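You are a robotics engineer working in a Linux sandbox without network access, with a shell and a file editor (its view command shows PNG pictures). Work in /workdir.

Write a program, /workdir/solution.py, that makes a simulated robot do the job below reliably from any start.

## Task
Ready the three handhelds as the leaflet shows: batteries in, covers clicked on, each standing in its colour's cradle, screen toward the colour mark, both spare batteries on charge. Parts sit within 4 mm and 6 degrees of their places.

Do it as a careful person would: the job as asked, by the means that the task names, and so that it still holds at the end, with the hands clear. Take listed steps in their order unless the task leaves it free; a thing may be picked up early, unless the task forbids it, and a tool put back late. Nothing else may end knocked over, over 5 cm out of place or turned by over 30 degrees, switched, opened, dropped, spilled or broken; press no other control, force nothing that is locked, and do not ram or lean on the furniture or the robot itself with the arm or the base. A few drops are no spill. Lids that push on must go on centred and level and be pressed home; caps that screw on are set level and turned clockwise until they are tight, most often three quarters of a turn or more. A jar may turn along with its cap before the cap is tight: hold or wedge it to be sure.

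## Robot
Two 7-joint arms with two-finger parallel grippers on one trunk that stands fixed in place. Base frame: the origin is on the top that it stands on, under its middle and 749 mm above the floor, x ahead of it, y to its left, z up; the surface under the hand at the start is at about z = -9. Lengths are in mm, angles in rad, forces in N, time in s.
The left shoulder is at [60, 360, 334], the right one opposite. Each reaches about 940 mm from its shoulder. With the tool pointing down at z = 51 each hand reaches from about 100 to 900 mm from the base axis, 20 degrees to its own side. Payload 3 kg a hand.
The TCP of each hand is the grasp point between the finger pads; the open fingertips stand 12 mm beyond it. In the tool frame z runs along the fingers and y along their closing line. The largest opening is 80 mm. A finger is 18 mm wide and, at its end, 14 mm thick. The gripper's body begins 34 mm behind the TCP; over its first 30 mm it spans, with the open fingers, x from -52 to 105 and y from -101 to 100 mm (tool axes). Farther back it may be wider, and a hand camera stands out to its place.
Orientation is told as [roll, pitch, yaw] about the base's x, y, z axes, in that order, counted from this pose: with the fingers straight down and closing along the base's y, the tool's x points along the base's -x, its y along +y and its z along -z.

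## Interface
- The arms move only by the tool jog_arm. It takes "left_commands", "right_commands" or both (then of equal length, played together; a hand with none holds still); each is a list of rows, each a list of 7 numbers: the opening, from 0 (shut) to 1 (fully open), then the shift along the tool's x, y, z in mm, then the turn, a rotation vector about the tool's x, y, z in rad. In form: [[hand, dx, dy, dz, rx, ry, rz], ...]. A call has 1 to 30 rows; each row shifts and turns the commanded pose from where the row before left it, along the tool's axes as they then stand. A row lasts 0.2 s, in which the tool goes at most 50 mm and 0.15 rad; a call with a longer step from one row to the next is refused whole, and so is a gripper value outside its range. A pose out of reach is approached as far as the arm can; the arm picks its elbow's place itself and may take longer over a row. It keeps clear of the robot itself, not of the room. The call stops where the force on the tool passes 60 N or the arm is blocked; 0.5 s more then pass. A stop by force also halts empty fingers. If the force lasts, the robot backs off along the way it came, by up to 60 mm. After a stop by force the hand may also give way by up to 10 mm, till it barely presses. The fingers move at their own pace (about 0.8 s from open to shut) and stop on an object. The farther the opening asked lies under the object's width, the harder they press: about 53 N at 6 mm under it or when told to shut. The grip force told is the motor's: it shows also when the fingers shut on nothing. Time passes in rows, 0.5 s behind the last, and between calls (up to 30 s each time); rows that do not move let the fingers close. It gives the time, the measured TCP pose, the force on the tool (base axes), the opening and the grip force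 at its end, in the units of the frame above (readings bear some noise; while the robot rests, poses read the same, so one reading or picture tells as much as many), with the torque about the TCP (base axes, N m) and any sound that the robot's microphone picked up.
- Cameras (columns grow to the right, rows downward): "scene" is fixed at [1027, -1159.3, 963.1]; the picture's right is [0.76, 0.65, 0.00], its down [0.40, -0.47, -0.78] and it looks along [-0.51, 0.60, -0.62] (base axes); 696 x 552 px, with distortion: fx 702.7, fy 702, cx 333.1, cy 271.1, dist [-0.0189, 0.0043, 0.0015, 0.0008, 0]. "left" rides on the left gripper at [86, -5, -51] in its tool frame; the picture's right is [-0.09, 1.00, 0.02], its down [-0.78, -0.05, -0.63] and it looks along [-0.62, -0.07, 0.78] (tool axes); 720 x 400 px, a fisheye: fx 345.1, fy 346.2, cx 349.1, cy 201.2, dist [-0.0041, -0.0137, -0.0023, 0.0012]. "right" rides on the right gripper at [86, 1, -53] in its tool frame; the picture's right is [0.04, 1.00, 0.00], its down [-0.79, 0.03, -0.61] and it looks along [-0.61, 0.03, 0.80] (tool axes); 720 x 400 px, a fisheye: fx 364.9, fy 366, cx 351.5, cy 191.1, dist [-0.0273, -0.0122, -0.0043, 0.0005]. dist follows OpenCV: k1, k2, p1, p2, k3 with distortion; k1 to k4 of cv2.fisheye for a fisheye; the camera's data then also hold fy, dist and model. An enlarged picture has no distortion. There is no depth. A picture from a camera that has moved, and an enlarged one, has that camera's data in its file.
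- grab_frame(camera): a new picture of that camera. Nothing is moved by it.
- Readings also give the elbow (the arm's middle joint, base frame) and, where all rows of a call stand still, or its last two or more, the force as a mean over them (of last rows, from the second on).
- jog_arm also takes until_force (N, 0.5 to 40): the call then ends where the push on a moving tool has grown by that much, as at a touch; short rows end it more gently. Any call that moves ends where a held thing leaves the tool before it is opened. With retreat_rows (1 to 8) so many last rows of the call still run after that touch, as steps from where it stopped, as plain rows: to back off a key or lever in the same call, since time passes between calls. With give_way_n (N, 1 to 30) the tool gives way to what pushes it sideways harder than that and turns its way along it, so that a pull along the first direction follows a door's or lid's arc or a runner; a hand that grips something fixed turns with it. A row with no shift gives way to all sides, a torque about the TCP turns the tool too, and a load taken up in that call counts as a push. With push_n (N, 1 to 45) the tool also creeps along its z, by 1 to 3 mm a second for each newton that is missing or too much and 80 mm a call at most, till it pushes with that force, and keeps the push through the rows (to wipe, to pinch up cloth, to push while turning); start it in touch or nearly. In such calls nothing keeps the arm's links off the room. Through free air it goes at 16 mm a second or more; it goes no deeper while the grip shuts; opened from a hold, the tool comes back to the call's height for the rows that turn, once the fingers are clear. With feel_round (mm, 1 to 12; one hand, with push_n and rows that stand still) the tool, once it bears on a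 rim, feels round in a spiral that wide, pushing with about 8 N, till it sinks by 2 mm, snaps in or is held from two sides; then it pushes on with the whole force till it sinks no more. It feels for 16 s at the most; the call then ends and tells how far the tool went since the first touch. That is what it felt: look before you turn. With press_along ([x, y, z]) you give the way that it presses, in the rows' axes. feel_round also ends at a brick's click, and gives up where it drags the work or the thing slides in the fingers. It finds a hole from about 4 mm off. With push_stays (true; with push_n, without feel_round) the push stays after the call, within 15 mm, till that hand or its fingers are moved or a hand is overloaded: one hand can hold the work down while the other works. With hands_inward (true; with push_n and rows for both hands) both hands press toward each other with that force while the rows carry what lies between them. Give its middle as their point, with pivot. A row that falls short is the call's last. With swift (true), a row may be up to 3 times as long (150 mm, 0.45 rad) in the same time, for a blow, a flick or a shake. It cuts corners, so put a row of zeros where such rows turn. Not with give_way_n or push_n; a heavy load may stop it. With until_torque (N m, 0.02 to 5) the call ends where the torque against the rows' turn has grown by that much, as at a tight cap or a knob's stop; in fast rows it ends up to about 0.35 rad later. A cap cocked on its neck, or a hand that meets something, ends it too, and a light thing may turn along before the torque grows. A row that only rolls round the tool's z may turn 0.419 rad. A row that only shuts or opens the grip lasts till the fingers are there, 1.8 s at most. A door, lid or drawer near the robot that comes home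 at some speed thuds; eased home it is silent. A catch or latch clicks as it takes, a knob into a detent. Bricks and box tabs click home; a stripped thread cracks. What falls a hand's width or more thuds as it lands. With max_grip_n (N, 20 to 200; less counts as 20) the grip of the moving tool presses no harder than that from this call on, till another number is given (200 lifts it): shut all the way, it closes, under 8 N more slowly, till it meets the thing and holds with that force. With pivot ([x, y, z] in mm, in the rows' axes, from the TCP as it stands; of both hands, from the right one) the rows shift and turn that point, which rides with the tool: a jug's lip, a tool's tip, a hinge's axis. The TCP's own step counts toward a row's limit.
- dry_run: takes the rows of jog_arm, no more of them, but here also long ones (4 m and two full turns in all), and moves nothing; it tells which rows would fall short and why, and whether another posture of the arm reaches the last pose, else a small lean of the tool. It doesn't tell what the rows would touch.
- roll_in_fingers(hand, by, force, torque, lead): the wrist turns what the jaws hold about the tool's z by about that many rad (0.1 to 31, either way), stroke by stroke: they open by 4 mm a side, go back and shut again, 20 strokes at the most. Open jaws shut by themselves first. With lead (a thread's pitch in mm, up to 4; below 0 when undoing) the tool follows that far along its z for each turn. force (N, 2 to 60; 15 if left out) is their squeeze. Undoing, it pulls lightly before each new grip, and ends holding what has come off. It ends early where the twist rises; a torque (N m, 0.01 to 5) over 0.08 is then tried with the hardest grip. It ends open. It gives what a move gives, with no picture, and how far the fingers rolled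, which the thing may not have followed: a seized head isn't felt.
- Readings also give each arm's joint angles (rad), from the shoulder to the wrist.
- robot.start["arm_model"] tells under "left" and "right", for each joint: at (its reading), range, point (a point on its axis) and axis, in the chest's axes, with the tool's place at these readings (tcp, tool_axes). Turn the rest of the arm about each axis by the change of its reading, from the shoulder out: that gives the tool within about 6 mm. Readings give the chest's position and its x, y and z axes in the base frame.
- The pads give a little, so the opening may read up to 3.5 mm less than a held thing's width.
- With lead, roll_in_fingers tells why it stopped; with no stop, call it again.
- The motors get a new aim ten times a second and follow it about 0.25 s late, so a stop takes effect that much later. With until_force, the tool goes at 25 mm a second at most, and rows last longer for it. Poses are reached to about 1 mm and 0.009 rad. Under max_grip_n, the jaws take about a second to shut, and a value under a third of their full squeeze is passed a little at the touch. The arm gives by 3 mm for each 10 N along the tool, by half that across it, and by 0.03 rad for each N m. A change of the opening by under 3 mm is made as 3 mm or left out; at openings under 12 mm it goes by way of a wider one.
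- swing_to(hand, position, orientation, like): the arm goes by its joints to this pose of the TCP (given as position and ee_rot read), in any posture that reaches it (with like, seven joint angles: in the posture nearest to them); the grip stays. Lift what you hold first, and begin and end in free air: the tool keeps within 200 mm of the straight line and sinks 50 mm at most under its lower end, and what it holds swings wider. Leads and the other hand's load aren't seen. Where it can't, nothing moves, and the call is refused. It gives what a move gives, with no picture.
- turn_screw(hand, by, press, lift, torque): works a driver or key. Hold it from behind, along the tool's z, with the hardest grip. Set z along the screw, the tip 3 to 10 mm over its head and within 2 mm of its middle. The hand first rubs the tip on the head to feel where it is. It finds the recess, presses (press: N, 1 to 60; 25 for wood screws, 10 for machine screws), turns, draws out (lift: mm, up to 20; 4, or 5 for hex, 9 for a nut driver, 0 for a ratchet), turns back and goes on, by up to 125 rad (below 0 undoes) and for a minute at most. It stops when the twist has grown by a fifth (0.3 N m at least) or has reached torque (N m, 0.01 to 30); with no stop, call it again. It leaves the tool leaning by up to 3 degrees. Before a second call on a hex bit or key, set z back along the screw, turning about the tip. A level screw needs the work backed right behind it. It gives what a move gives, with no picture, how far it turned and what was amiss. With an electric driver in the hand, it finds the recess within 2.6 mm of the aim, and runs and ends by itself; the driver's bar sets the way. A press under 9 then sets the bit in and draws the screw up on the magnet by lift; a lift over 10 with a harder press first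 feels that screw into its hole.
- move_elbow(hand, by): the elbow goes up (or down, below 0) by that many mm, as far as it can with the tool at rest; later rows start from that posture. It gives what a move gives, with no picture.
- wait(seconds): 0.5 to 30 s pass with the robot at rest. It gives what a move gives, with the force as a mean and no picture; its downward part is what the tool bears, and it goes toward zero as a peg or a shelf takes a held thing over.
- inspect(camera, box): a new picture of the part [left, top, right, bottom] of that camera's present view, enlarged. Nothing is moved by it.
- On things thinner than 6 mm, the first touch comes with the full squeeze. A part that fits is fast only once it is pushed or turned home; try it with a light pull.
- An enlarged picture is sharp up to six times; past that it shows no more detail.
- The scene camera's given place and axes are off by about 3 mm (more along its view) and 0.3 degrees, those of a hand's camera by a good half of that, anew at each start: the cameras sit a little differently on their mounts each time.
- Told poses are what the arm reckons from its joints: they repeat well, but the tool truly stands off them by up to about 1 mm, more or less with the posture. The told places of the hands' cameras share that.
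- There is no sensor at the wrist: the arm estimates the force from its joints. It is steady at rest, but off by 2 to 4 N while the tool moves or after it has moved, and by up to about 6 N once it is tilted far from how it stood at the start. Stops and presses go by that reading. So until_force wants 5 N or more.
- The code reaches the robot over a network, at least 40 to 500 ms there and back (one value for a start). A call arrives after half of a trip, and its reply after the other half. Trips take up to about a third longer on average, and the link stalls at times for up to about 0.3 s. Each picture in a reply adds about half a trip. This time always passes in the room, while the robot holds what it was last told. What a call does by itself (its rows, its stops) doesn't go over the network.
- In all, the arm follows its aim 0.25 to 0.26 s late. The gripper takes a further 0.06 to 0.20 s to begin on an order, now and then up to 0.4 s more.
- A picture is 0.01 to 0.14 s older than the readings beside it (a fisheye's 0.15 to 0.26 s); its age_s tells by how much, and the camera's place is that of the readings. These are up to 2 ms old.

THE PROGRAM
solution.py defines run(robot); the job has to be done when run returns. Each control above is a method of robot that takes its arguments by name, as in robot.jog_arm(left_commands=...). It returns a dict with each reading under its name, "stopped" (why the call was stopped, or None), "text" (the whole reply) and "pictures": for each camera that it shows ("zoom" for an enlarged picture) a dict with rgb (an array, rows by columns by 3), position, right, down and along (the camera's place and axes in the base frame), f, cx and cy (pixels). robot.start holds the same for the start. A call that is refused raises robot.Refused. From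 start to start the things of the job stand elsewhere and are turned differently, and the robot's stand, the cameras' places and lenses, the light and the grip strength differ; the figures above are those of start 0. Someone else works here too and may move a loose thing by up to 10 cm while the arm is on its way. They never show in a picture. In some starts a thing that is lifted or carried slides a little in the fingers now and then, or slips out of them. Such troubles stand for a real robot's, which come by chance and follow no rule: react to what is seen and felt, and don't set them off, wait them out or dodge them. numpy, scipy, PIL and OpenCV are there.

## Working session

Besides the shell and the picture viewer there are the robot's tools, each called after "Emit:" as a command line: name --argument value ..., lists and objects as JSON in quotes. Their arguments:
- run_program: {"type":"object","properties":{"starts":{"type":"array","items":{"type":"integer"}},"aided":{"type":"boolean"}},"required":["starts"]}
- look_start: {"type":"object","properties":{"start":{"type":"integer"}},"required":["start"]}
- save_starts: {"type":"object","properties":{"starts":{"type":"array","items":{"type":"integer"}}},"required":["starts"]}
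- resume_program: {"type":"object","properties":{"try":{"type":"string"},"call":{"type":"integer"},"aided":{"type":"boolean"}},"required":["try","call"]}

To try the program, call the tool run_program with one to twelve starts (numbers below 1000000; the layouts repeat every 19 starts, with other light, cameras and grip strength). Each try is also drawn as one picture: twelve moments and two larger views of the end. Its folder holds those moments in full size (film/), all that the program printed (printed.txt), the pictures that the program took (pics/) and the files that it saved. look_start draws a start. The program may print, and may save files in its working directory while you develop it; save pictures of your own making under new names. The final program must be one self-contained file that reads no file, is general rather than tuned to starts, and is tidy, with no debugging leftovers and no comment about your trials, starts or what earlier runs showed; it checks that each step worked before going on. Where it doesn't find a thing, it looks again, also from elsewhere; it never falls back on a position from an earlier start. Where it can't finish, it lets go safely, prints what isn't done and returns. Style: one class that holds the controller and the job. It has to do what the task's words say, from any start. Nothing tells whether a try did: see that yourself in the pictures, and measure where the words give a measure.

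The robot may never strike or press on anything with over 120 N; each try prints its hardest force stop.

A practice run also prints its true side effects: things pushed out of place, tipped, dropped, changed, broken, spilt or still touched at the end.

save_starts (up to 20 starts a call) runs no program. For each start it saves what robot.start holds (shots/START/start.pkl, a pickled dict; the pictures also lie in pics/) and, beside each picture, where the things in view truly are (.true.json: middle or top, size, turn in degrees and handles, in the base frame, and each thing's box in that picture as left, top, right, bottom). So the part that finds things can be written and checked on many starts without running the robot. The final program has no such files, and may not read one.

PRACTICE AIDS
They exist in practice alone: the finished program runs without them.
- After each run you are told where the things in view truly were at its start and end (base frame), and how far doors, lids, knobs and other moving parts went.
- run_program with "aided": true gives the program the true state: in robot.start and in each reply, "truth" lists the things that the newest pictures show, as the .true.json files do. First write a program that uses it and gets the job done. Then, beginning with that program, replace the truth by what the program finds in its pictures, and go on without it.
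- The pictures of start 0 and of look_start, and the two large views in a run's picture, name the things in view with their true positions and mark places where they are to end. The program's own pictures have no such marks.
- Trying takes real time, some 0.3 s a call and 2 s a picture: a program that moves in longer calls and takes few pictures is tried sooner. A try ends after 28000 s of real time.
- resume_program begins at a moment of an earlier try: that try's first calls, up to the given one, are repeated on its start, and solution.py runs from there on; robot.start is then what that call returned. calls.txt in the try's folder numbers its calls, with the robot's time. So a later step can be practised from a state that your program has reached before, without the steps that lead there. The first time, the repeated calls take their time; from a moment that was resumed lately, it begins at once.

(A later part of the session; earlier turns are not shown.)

View /workdir/dev/m0.png

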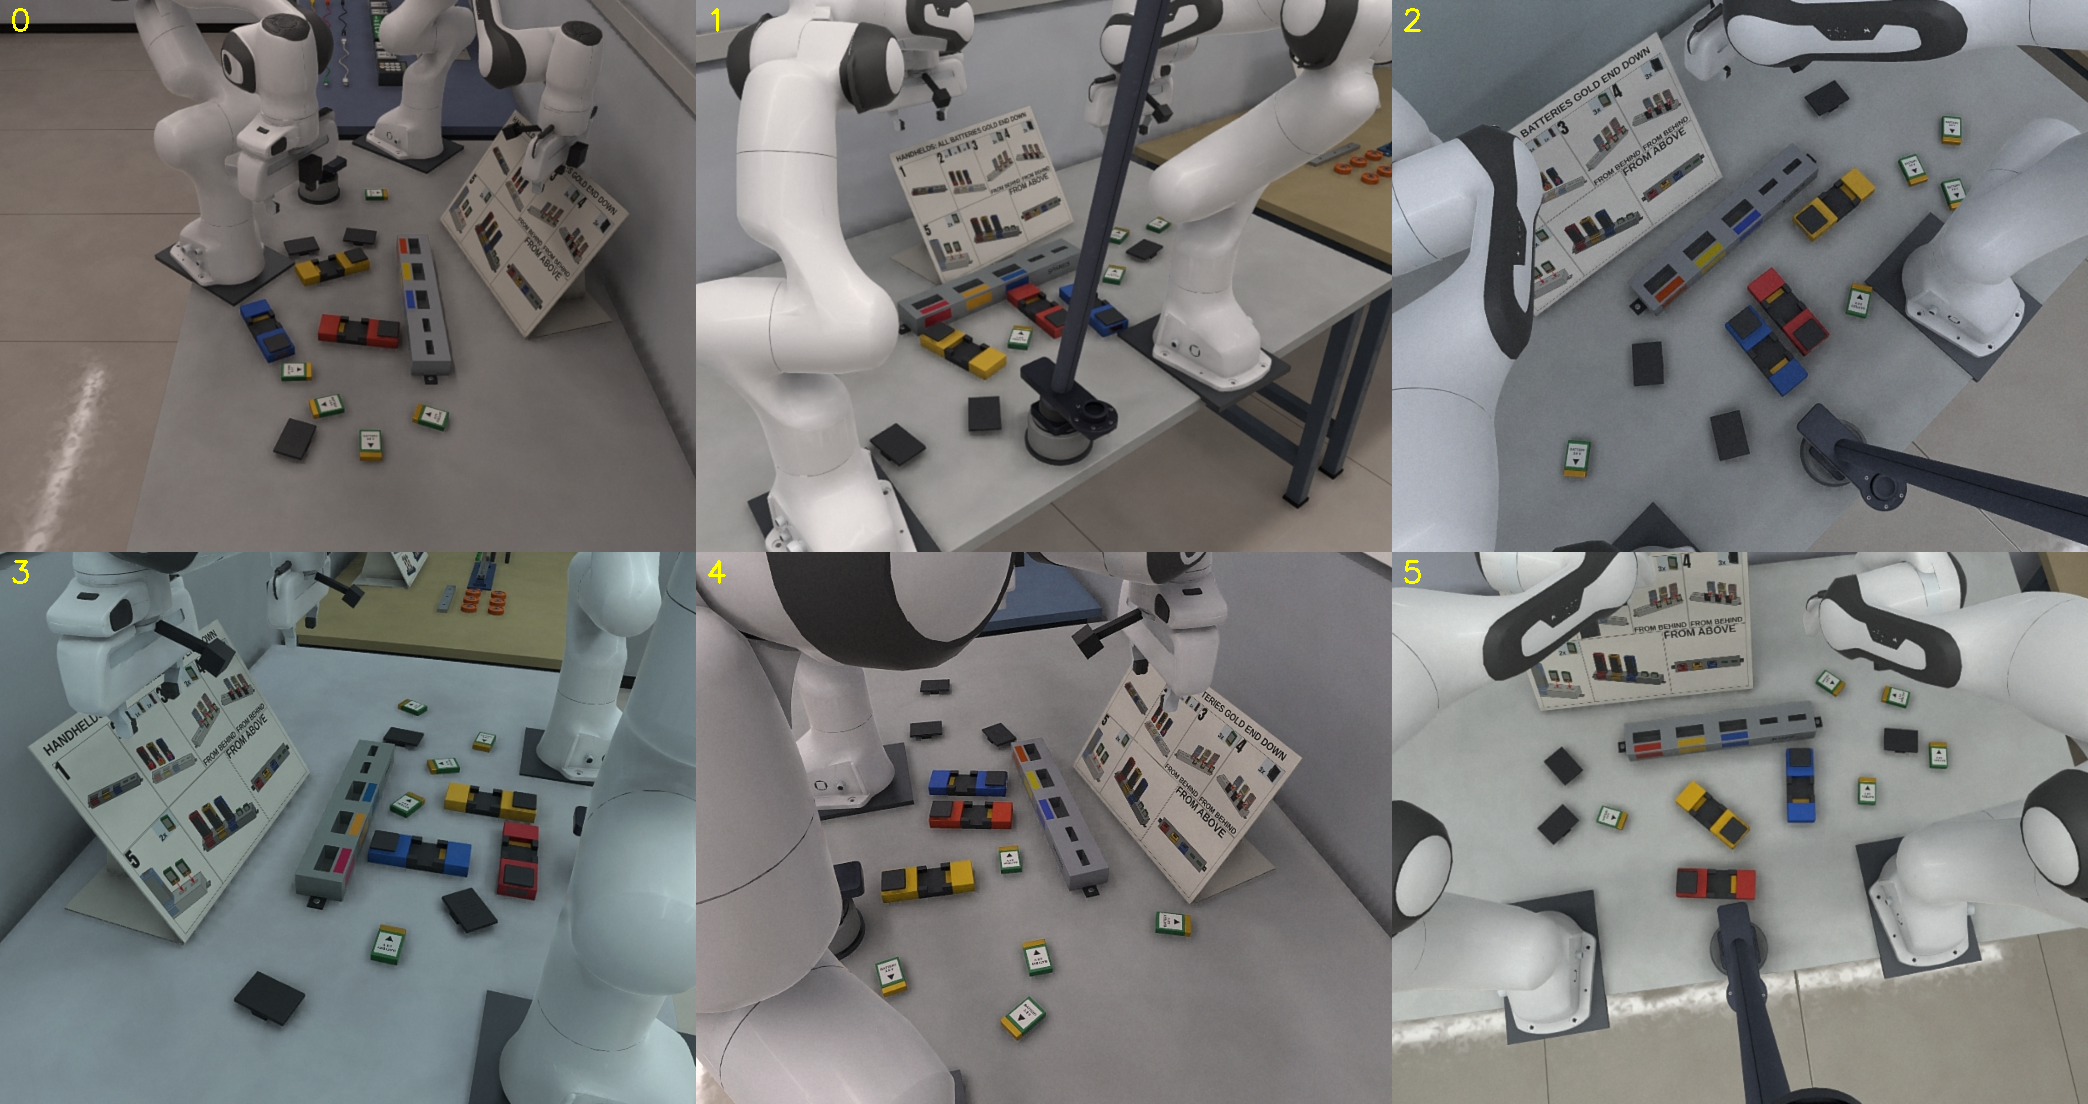

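View /workdir/dev/m1.png

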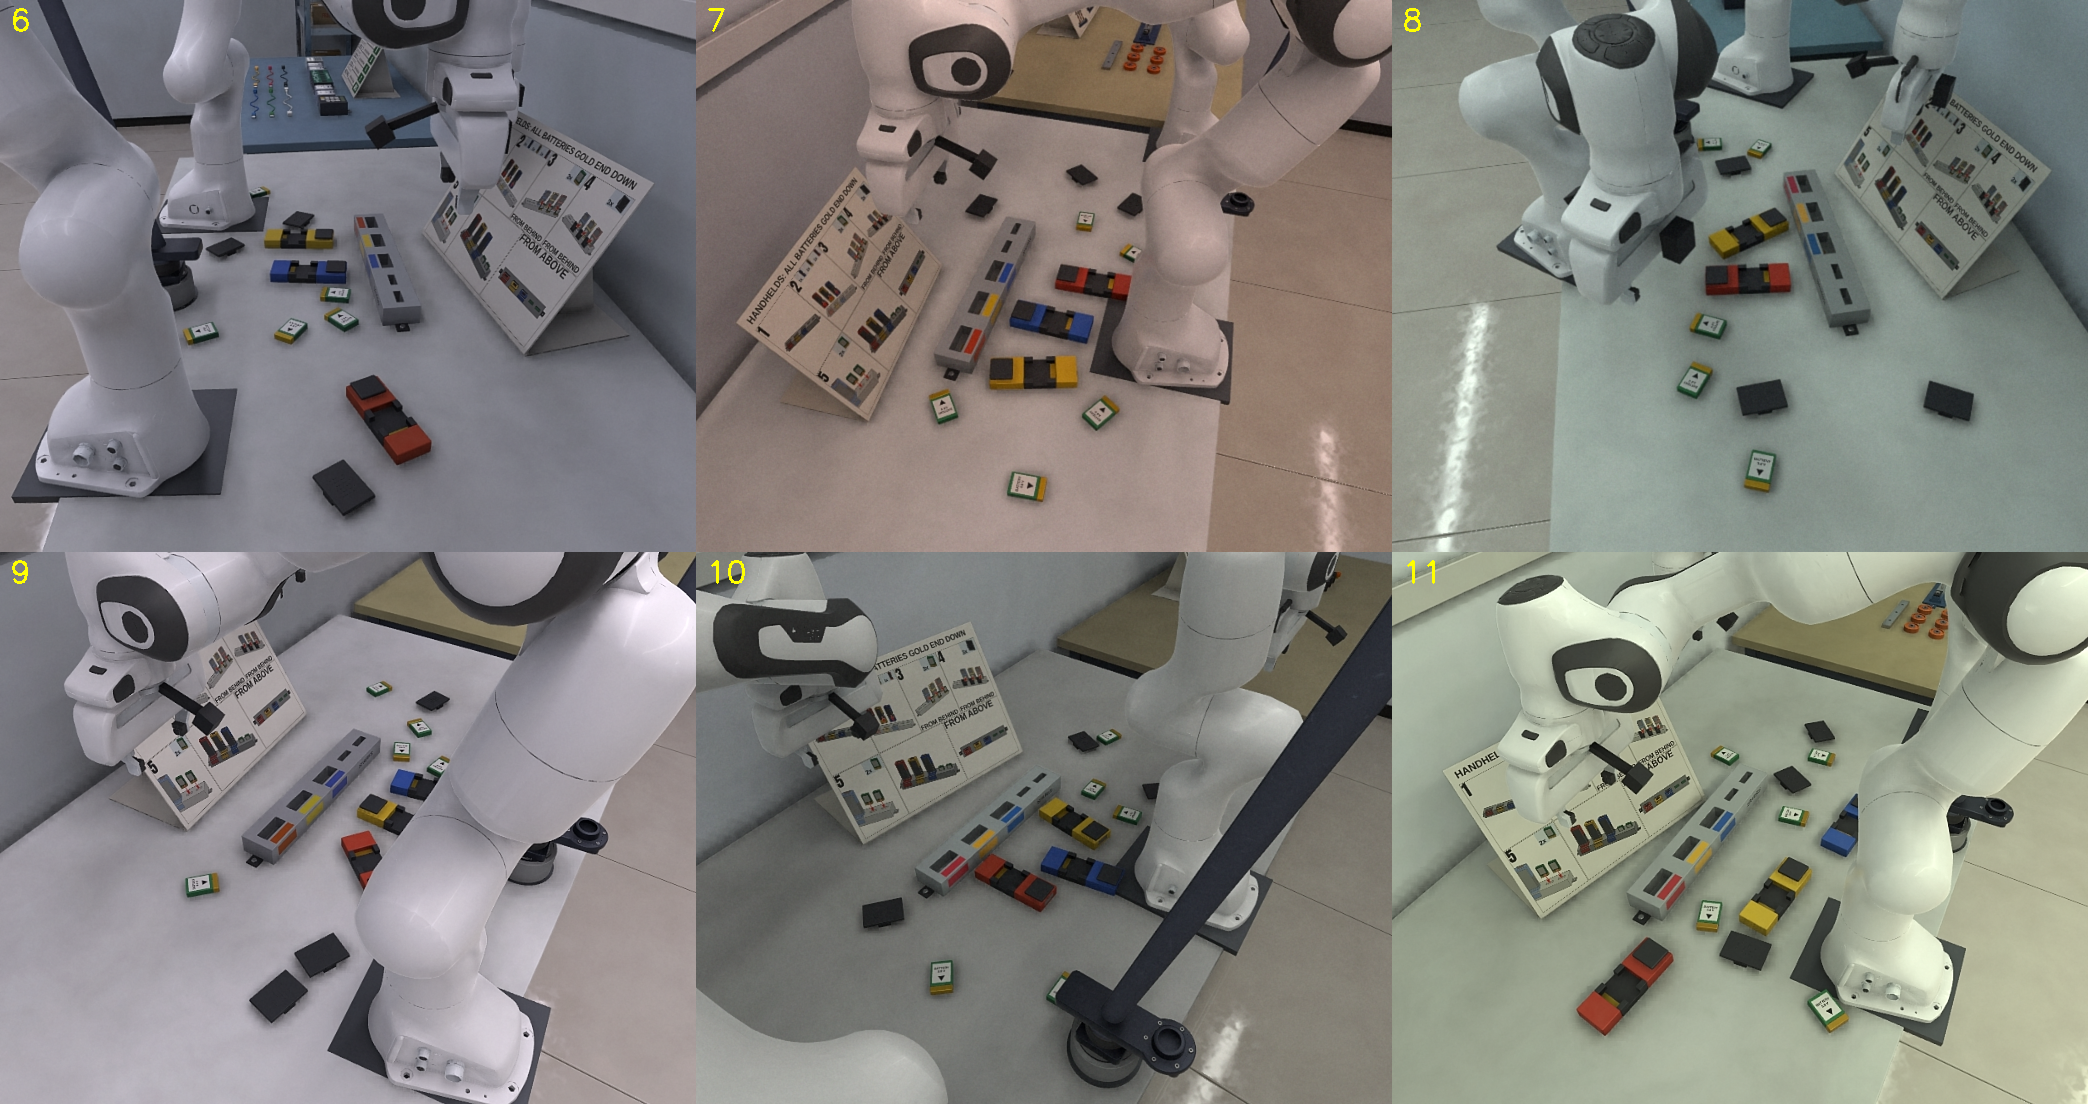

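View /workdir/dev/m2.png

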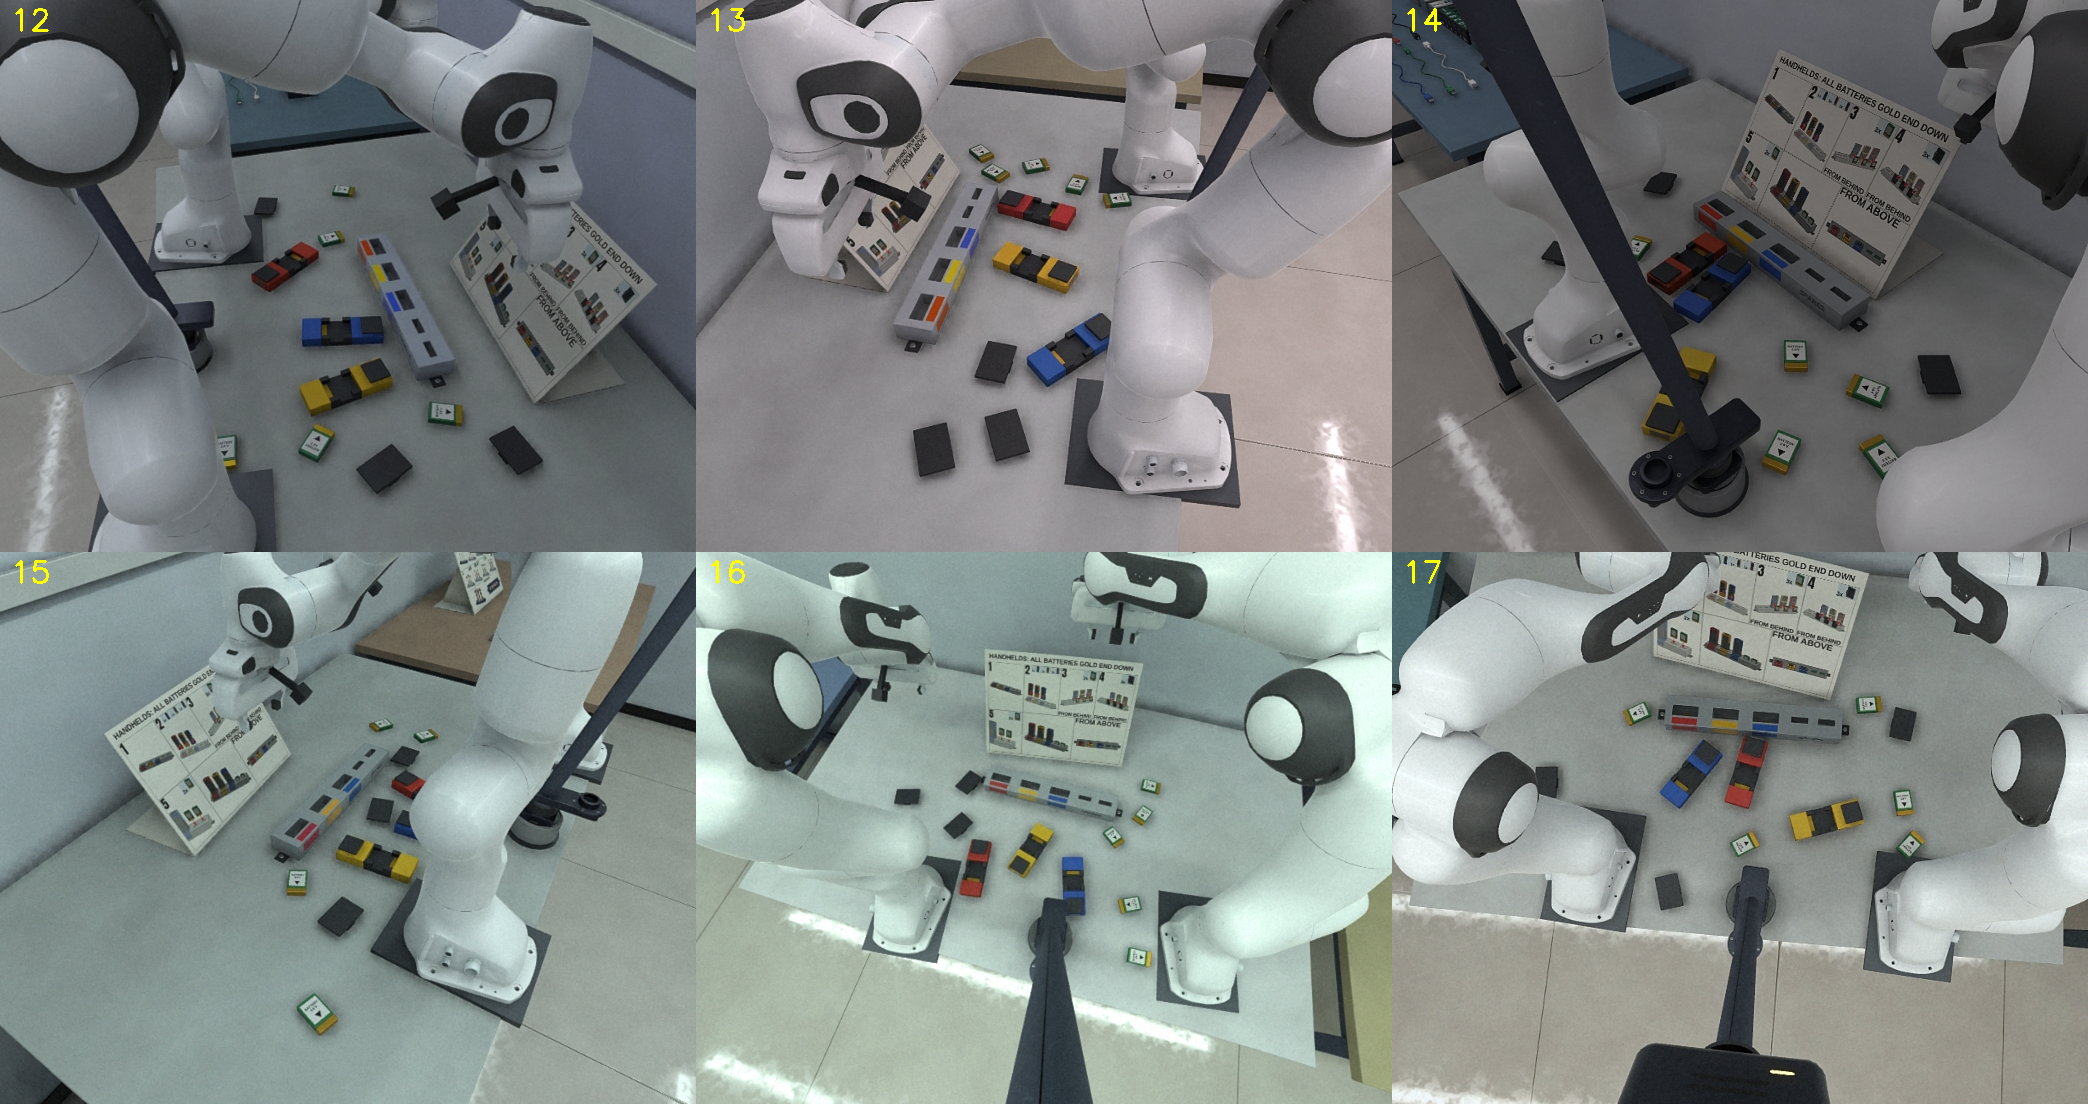

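```bash
cd /workdir; cat > solution.py <<'E'
def run(robot):
    print(robot.start.get('truth'))
    print([m for m in dir(robot) if not m.startswith('_')])
    for b in ([280,90,455,220],[285,100,345,155],[320,100,385,160],[355,105,415,165],[395,105,450,165],[283,150,340,210],[320,155,385,215],[370,160,440,215],[275,210,435,280],[255,280,305,350],[300,260,370,335],[245,210,295,290]):
        r=robot.inspect(camera='scene',box=b)
    print(r.keys(), r['text'])
    print({k:v for k,v in r['pictures']['zoom'].items() if k!='rgb'}, r['pictures']['zoom']['rgb'].shape)
E
python3 - <<'E'
import json
for i in range(19):
    th={}
    for c in ('scene','left','right'):
        for t in json.load(open(f'/workdir/shots/{i}/pics/000_{c}.true.json'))['things']:
            th[(t['name'],tuple(t['centre']))]=t
    print(i,len(th))
    print('   ', '; '.join(f"{t['name'].replace('battery cover','C').replace('battery','B').replace(' handheld','')} {int(t['centre'][0])},{int(t['centre'][1])},{int(t['yaw'])}" for k,t in sorted(th.items())))
    print('   ', {(t['name'][-6:],tuple(t['size']),tuple(t['foot_top_z'])) for t in th.values()})
E
```

```text
0 12
    B 123,83,132; B 388,-506,132; B 485,-533,-34; B 596,-549,39; B 640,-433,-71; C 130,-210,148; C 209,-92,-60; C 493,-624,21; blue 268,-464,-114; leaflet 544,58,-34; red 411,-348,-58; yellow 236,-224,-26
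    {('attery', (37.0, 57.0, 12.0), (-9.0, 4.0)), (' cover', (51.0, 73.0, 14.0), (-9.0, 5.0)), ('eaflet', (436.0, 200.0, 275.0), (-9.0, 267.0)), ('ndheld', (57.0, 158.0, 28.0), (-9.0, 20.0))}
1 12
    B 255,-102,44; B 325,-399,36; B 403,219,124; B 437,-641,16; B 454,-522,26; C 112,70,59; C 132,219,101; C 362,-522,-166; blue 248,-274,83; leaflet 629,-261,-79; red 301,-186,89; yellow 280,11,-74
    {('attery', (38.0, 60.0, 13.0), (-7.0, 6.0)), ('ndheld', (60.0, 166.0, 30.0), (-7.0, 23.0)), ('eaflet', (418.0, 192.0, 264.0), (-7.0, 257.0)), (' cover', (53.0, 77.0, 15.0), (-7.0, 8.0))}
2 12
    B 142,-226,30; B 147,-510,-123; B 236,-494,-117; B 237,-614,-142; B 296,302,-140; C 142,99,58; C 326,111,50; C 458,-496,167; blue 197,-46,-97; leaflet 605,-30,-96; red 218,-123,83; yellow 296,-333,-6
    {('ndheld', (57.0, 157.0, 28.0), (-3.0, 25.0)), ('eaflet', (426.0, 195.0, 269.0), (-3.0, 266.0)), ('attery', (37.0, 57.0, 12.0), (-3.0, 9.0)), (' cover', (51.0, 73.0, 14.0), (-3.0, 11.0))}
3 12
    B 237,-358,173; B 296,224,1; B 302,-241,115; B 341,-98,-24; B 411,-466,66; C 200,133,38; C 399,-323,85; C 415,354,77; blue 293,31,-87; leaflet 655,71,-93; red 140,1,2; yellow 200,-140,91
    {('ndheld', (57.0, 157.0, 28.0), (-4.0, 24.0)), ('eaflet', (452.0, 207.0, 285.0), (-4.0, 281.0)), ('attery', (36.0, 57.0, 12.0), (-4.0, 8.0)), (' cover', (51.0, 73.0, 14.0), (-4.0, 10.0))}
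4 12
    B 87,-103,8; B 251,-211,-61; B 293,-124,178; B 297,74,173; B 506,-120,66; C 208,487,-96; C 249,662,-101; C 354,426,17; blue 265,283,-107; leaflet 597,116,-79; red 254,194,74; yellow 160,57,85
    {('attery', (34.0, 52.0, 11.0), (-10.0, 1.0)), ('ndheld', (52.0, 145.0, 26.0), (-10.0, 16.0)), (' cover', (47.0, 67.0, 13.0), (-10.0, 3.0)), ('eaflet', (389.0, 178.0, 246.0), (-10.0, 236.0))}
5 12
    B 262,-308,77; B 294,207,-27; B 313,-472,78; B 456,-416,154; B 511,-286,-47; C 298,315,37; C 357,-402,-14; C 420,293,-57; blue 296,-176,-100; leaflet 644,99,-93; red 128,23,-12; yellow 265,8,130
    {(' cover', (49.0, 70.0, 13.0), (-6.0, 7.0)), ('ndheld', (55.0, 151.0, 27.0), (-6.0, 21.0)), ('eaflet', (454.0, 208.0, 287.0), (-6.0, 281.0)), ('attery', (35.0, 55.0, 12.0), (-6.0, 6.0))}
6 12
    B 82,-125,-66; B 129,472,125; B 234,-125,-31; B 312,-18,-101; B 320,-96,-140; C 85,172,134; C 237,299,153; C 308,-452,32; blue 263,60,-95; leaflet 659,35,-77; red 373,-338,24; yellow 241,200,-94
    {('attery', (34.0, 53.0, 11.0), (-2.0, 9.0)), ('eaflet', (447.0, 205.0, 283.0), (-2.0, 281.0)), (' cover', (47.0, 68.0, 13.0), (-2.0, 11.0)), ('ndheld', (53.0, 146.0, 26.0), (-2.0, 24.0))}
7 12
    B 120,533,-33; B 123,121,66; B 208,693,-85; B 256,38,-176; B 393,593,39; C 153,-54,158; C 304,-142,49; C 517,49,-9; blue 255,359,-91; leaflet 611,466,-87; red 194,233,-88; yellow 257,486,-73
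    {('attery', (37.0, 58.0, 12.0), (-3.0, 10.0)), ('ndheld', (58.0, 160.0, 29.0), (-3.0, 26.0)), ('eaflet', (393.0, 180.0, 248.0), (-3.0, 246.0)), (' cover', (51.0, 74.0, 14.0), (-3.0, 12.0))}
8 11
    B 84,37,-56; B 193,76,0; B 359,-414,-79; B 397,-515,-176; B 559,-598,17; C 174,-11,136; C 505,-494,131; C 760,-361,-82; leaflet 588,30,-37; red 367,-291,122; yellow 311,-184,-28
    {('eaflet', (394.0, 181.0, 249.0), (-8.0, 240.0)), (' cover', (49.0, 70.0, 13.0), (-8.0, 5.0)), ('ndheld', (55.0, 151.0, 27.0), (-8.0, 19.0)), ('attery', (35.0, 55.0, 12.0), (-8.0, 3.0))}
9 12
    B 211,-186,-16; B 298,-298,47; B 302,-199,-161; B 443,-413,-28; B 473,286,-51; C 229,324,-33; C 254,411,-19; C 305,-411,160; blue 206,-103,94; leaflet 663,-32,-93; red 232,133,45; yellow 231,4,-98
    {('eaflet', (434.0, 199.0, 274.0), (0.0, 274.0)), ('attery', (35.0, 54.0, 12.0), (0.0, 11.0)), ('ndheld', (54.0, 149.0, 27.0), (0.0, 27.0)), (' cover', (48.0, 69.0, 13.0), (0.0, 13.0))}
10 12
    B 97,-44,0; B 208,-458,99; B 270,47,-139; B 309,-491,1; B 380,-687,-18; C 184,-565,132; C 420,-630,64; C 439,11,140; blue 203,-269,100; leaflet 659,-320,-100; red 290,-175,91; yellow 285,-370,82
    {(' cover', (48.0, 69.0, 13.0), (-8.0, 5.0)), ('eaflet', (438.0, 201.0, 277.0), (-8.0, 269.0)), ('attery', (34.0, 54.0, 11.0), (-8.0, 3.0)), ('ndheld', (54.0, 148.0, 27.0), (-8.0, 19.0))}
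11 12
    B 79,480,-121; B 300,94,-81; B 318,-124,-86; B 338,402,-161; B 532,-27,79; C 246,440,-86; C 348,-12,58; C 358,-215,-138; blue 179,66,173; leaflet 650,310,-106; red 394,584,171; yellow 246,307,172
    {('eaflet', (431.0, 198.0, 272.0), (-1.0, 271.0)), ('attery', (39.0, 60.0, 13.0), (-1.0, 12.0)), ('ndheld', (60.0, 166.0, 30.0), (-1.0, 29.0)), (' cover', (54.0, 77.0, 15.0), (-1.0, 14.0))}
12 12
    B 84,-223,0; B 231,-227,144; B 320,317,103; B 378,523,71; B 452,-205,73; C 170,476,168; C 330,-290,-61; C 543,-291,19; blue 305,9,-96; leaflet 682,-2,-85; red 208,226,131; yellow 294,-124,-74
    {('ndheld', (56.0, 156.0, 28.0), (-4.0, 24.0)), ('attery', (36.0, 56.0, 12.0), (-4.0, 8.0)), ('eaflet', (397.0, 182.0, 251.0), (-4.0, 247.0)), (' cover', (50.0, 73.0, 14.0), (-4.0, 10.0))}
13 12
    B 113,-231,105; B 210,-278,-13; B 319,-339,-65; B 412,-297,-121; B 465,-376,-135; C 257,386,-155; C 300,252,174; C 365,426,-156; blue 168,206,135; leaflet 617,-102,-96; red 291,-164,-105; yellow 267,14,71
    {('ndheld', (61.0, 168.0, 30.0), (-2.0, 29.0)), ('attery', (39.0, 61.0, 13.0), (-2.0, 11.0)), (' cover', (54.0, 78.0, 15.0), (-2.0, 13.0)), ('eaflet', (410.0, 188.0, 259.0), (-2.0, 258.0))}
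14 12
    B 106,-35,-66; B 199,490,119; B 212,-135,168; B 248,83,-42; B 286,-44,-158; C 79,564,34; C 364,643,124; C 397,-99,-40; blue 244,298,-75; leaflet 559,310,-90; red 248,383,99; yellow 54,143,121
    {('eaflet', (455.0, 208.0, 287.0), (-3.0, 284.0)), (' cover', (53.0, 77.0, 15.0), (-3.0, 12.0)), ('attery', (38.0, 60.0, 13.0), (-3.0, 10.0)), ('ndheld', (60.0, 165.0, 30.0), (-3.0, 27.0))}
15 11
    B 173,595,-107; B 348,-223,-32; B 350,391,-150; B 476,-207,149; C 236,418,-7; C 310,120,-162; C 353,-101,-179; blue 182,125,-84; leaflet 682,250,-84; red 248,15,-104; yellow 247,258,-85
    {('attery', (36.0, 57.0, 12.0), (-9.0, 3.0)), ('eaflet', (405.0, 186.0, 256.0), (-9.0, 247.0)), (' cover', (51.0, 73.0, 14.0), (-9.0, 5.0)), ('ndheld', (57.0, 157.0, 28.0), (-9.0, 19.0))}
16 12
    B -14,-216,-4; B 108,-187,-163; B 287,-135,-47; B 366,-212,-121; B 464,-234,-9; C 254,294,55; C 321,465,-171; C 394,298,-117; blue 135,-41,99; leaflet 611,66,-89; red 143,217,-89; yellow 214,83,67
    {('eaflet', (415.0, 190.0, 262.0), (0.0, 262.0)), ('ndheld', (54.0, 149.0, 27.0), (0.0, 26.0)), ('attery', (35.0, 54.0, 12.0), (0.0, 11.0)), (' cover', (48.0, 69.0, 13.0), (0.0, 13.0))}
17 12
    B 128,33,36; B 183,-333,54; B 275,-307,-75; B 392,326,-146; B 495,-204,13; C 0,180,111; C 200,501,99; C 458,-287,84; blue 267,175,-119; leaflet 614,90,-96; red 290,53,-98; yellow 209,-139,-157
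    {('ndheld', (57.0, 157.0, 28.0), (-8.0, 20.0)), ('attery', (36.0, 57.0, 12.0), (-8.0, 4.0)), (' cover', (51.0, 73.0, 14.0), (-8.0, 6.0)), ('eaflet', (430.0, 197.0, 272.0), (-8.0, 264.0))}
18 12
    B 97,47,107; B 107,244,167; B 152,646,88; B 231,-189,138; B 301,-98,-151; C 88,-195,145; C 244,520,-62; C 386,-198,-76; blue 283,210,-77; leaflet 586,239,-92; red 244,321,142; yellow 256,85,114
    {('ndheld', (54.0, 148.0, 27.0), (-2.0, 24.0)), ('eaflet', (389.0, 178.0, 246.0), (-2.0, 243.0)), ('attery', (34.0, 54.0, 11.0), (-2.0, 9.0)), (' cover', (48.0, 69.0, 13.0), (-2.0, 11.0))}
```

Emit:
run_program --starts '[16]' --aided true

```text
start 16: the program ran to its end; ended at 2 s after 12 calls; force stops 0; side effects: none; picture: runs/003_start16/film.png
truly, at the start (base frame, mm): red handheld middle [143.0, 217.0, 13.0], turned -89.0 degrees; battery middle [108.0, -187.0, 5.0], turned -163.0 degrees; yellow handheld middle [214.0, 83.0, 13.0], turned 67.0 degrees; battery middle [287.0, -135.0, 5.0], turned -47.0 degrees; blue handheld middle [135.0, -41.0, 13.0], turned 99.0 degrees; battery middle [-14.0, -216.0, 5.0], turned -4.0 degrees; battery middle [464.0, -234.0, 5.0], turned -9.0 degrees; battery middle [366.0, -212.0, 5.0], turned -121.0 degrees; battery cover middle [394.0, 298.0, 6.0], turned -117.0 degrees; battery cover middle [254.0, 294.0, 6.0], turned 55.0 degrees; battery cover middle [321.0, 465.0, 6.0], turned -171.0 degrees; leaflet middle [611.0, 66.0, 131.0], turned -89.0 degrees
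truly, at the end (base frame, mm): red handheld middle [143.0, 217.0, 13.0], turned -89.0 degrees; battery middle [108.0, -187.0, 5.0], turned -163.0 degrees; yellow handheld middle [214.0, 83.0, 13.0], turned 67.0 degrees; battery middle [287.0, -135.0, 5.0], turned -47.0 degrees; blue handheld middle [135.0, -41.0, 13.0], turned 99.0 degrees; battery middle [-14.0, -216.0, 5.0], turned -4.0 degrees; battery middle [464.0, -234.0, 5.0], turned -9.0 degrees; battery middle [366.0, -212.0, 5.0], turned -121.0 degrees; battery cover middle [394.0, 298.0, 6.0], turned -117.0 degrees; battery cover middle [254.0, 294.0, 6.0], turned 55.0 degrees; battery cover middle [321.0, 465.0, 6.0], turned -171.0 degrees; leaflet middle [611.0, 66.0, 131.0], turned -89.0 degrees
[{'name': 'red handheld', 'centre': [143.0, 217.0, 13.0], 'size': [54.0, 149.0, 27.0], 'yaw': -89.0, 'tilt': 0, 'foot_top_z': [0.0, 26.0]}, {'name': 'battery', 'centre': [108.0, -187.0, 5.0], 'size': [35.0, 54.0, 12.0], 'yaw': -163.0, 'tilt': 0, 'foot_top_z': [0.0, 11.0]}, {'name': 'yellow handheld', 'centre': [214.0, 83.0, 13.0], 'size': [54.0, 149.0, 27.0], 'yaw': 67.0, 'tilt': 0, 'foot_top_z': [0.0, 26.0]}, {'name': 'battery', 'centre': [287.0, -135.0, 5.0], 'size': [35.0, 54.0, 12.0], 'yaw': -47.0, 'tilt': 0, 'foot_top_z': [0.0, 11.0]}, {'name': 'blue handheld', 'centre': [135.0, -41.0, 13.0], 'size': [54.0, 149.0, 27.0], 'yaw': 99.0, 'tilt': 0, 'foot_top_z': [0.0, 26.0]}, {'name': 'battery', 'centre': [-14.0, -216.0, 5.0], 'size': [35.0, 54.0, 12.0], 'yaw': -4.0, 'tilt': 0, 'foot_top_z': [0.0, 11.0]}, {'name': 'battery', 'centre': [464.0, -234.0, 5.0], 'size': [35.0, 54.0, 12.0], 'yaw': -9.0, 'tilt': 0, 'foot_top_z': [0.0, 11.0]}, {'name': 'battery', 'centre': [366.0, -212.0, 5.0], 'size': [35.0, 54.0, 12.0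], 'yaw': -121.0, 'tilt': 0, 'foot_top_z': [0.0, 11.0]}, {'name': 'battery cover', 'centre': [394.0, 298.0, 6.0], 'size': [48.0, 69.0, 13.0], 'yaw': -117.0, 'tilt': 0, 'foot_top_z': [0.0, 13.0]}, {'name': 'battery cover', 'centre': [254.0, 294.0, 6.0], 'size': [48.0, 69.0, 13.0], 'yaw': 55.0, 'tilt': 0, 'foot_top_z': [0.0, 13.0]}, {'name': 'battery cover', 'centre': [321.0, 465.0, 6.0], 'size': [48.0, 69.0, 13.0], 'yaw': -171.0, 'tilt': 0, 'foot_top_z': [0.0, 13.0]}, {'name': 'leaflet', 'centre': [611.0, 66.0, 131.0], 'size': [415.0, 190.0, 262.0], 'yaw': -89.0, 'tilt': 0, 'foot_top_z': [0.0, 262.0]}]
['Refused', 'start']
dict_keys(['stopped', 'text', '6.81 times; it has an f, cx and cy of its own', 'truth', 'pictures']) 6.81 times; it has an f, cx and cy of its own
{'position': array([-99.5,   9.3, 891.5]), 'right': array([ 0.1526, -0.9883,  0.    ]), 'down': array([-0.8926, -0.1378, -0.4294]), 'along': array([ 0.4243,  0.0655, -0.9031]), 'f': 2376.2, 'cx': 852.6, 'cy': 385.3, 'age_s': 0.108} (549, 696, 3)
```

```bash
cd /workdir; ls runs/003_start16 runs/003_start16/pics; cat > dev/mont.py <<'E'
import sys,cv2,numpy as np
# usage: mont.py out cols height files...
out,cols,h=sys.argv[1],int(sys.argv[2]),int(sys.argv[3])
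ims=[]
for f in sys.argv[4:]:
    im=cv2.imread(f); s=h/im.shape[0]
    im=cv2.resize(im,None,fx=s,fy=s,interpolation=cv2.INTER_AREA if s<1 else cv2.INTER_CUBIC)
    cv2.putText(im,f.split('/')[-1][:-4],(4,14),0,.45,(0,255,255),1)
    ims.append(im)
w=max(i.shape[1] for i in ims); h=max(i.shape[0] for i in ims)
rows=(len(ims)+cols-1)//cols
M=np.zeros((rows*h,cols*w,3),np.uint8)
for k,i in enumerate(ims): M[k//cols*h:k//cols*h+i.shape[0],k%cols*w:k%cols*w+i.shape[1]]=i
cv2.imwrite(out,M)
E
python3 dev/mont.py dev/a.png 4 450 $(ls runs/003_start16/pics/*zoom*.png | head -8)
```

```text
runs/003_start16:
calls.txt
film
film.png
pics
printed.txt
solution.py

runs/003_start16/pics:
000_left.json
000_left.png
000_right.json
000_right.png
000_scene.json
000_scene.png
001_zoom.json
001_zoom.png
002_zoom.json
002_zoom.png
003_zoom.json
003_zoom.png
004_zoom.json
004_zoom.png
005_zoom.json
005_zoom.png
006_zoom.json
006_zoom.png
007_zoom.json
007_zoom.png
008_zoom.json
008_zoom.png
009_zoom.json
009_zoom.png
010_zoom.json
010_zoom.png
011_zoom.json
011_zoom.png
012_zoom.json
012_zoom.png
```

View /workdir/dev/a.png

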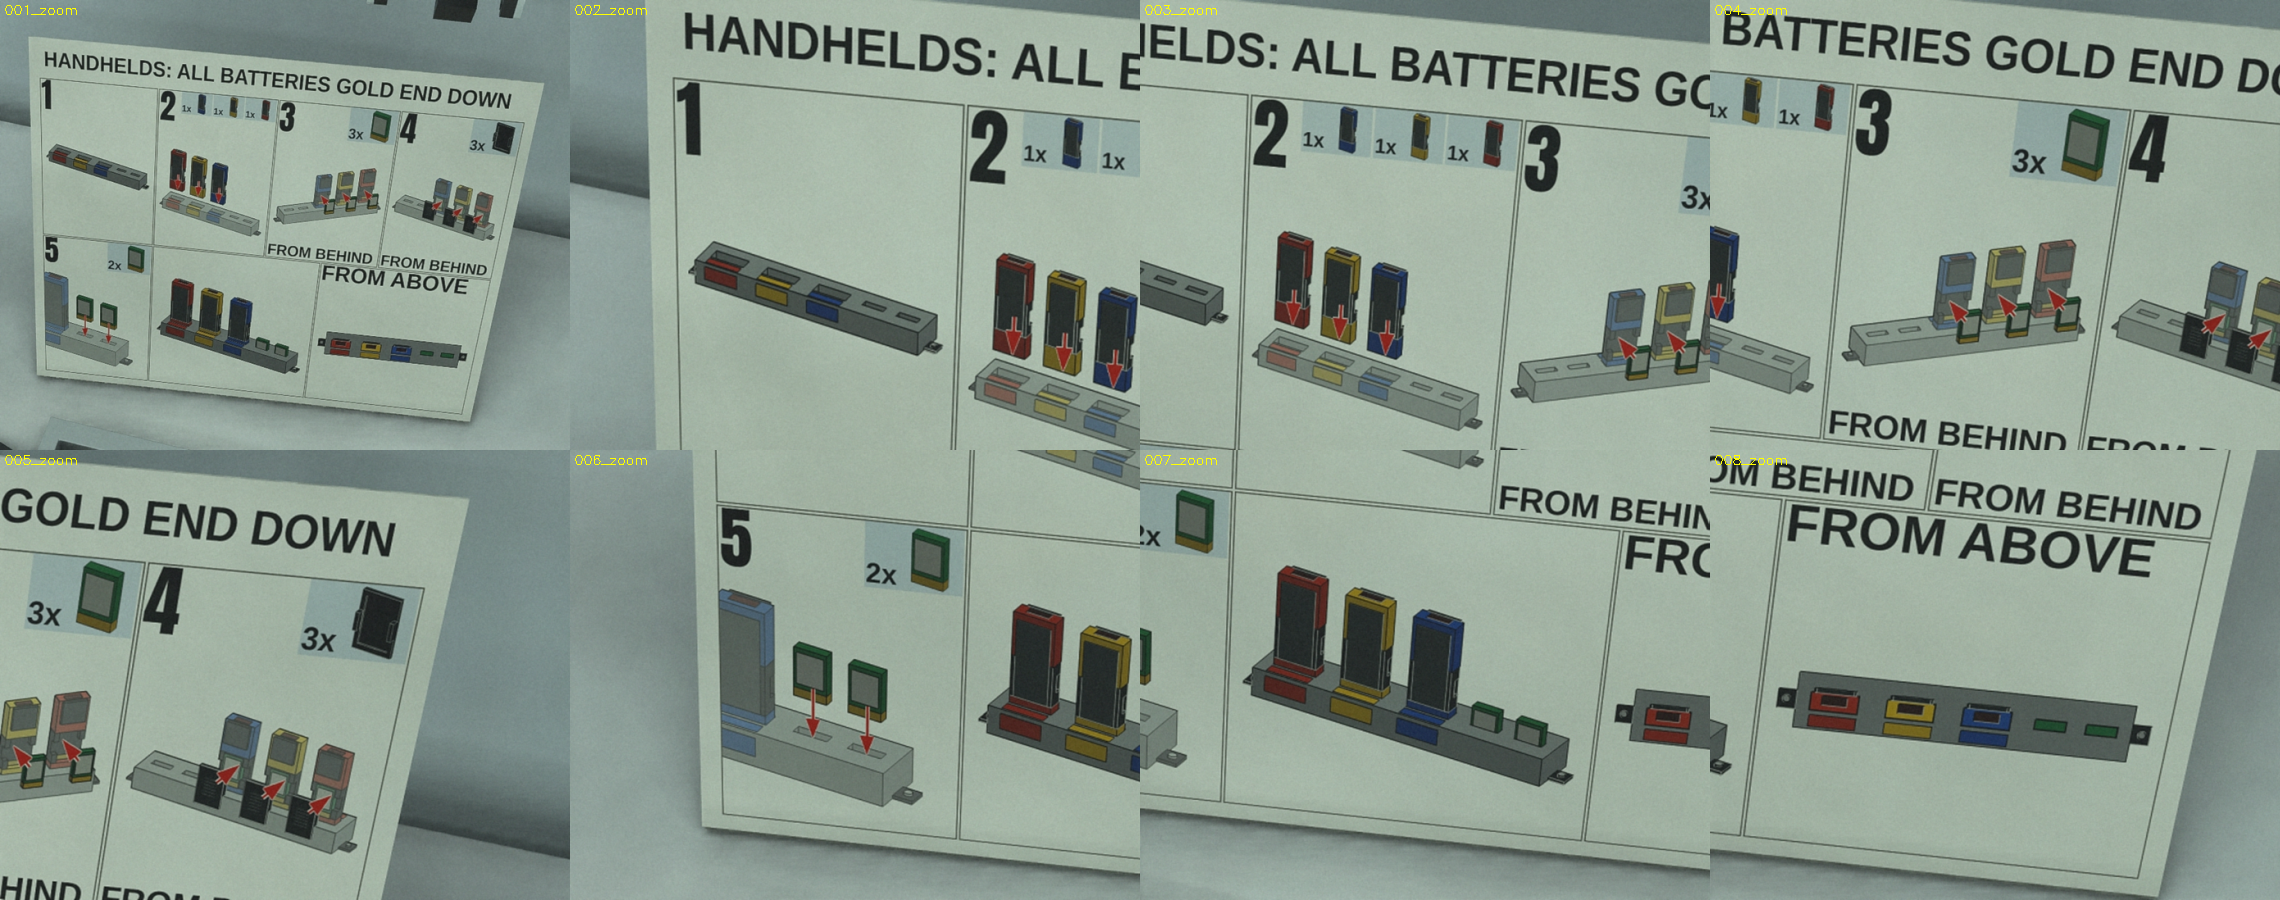

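```bash
cd /workdir; python3 dev/mont.py dev/a.png 2 450 $(ls runs/003_start16/pics/*zoom*.png | tail -4); cat runs/003_start16/calls.txt | head -5
```

```text
1 0.1 s inspect
2 0.3 s inspect
3 0.4 s inspect
4 0.6 s inspect
5 0.8 s inspect
```

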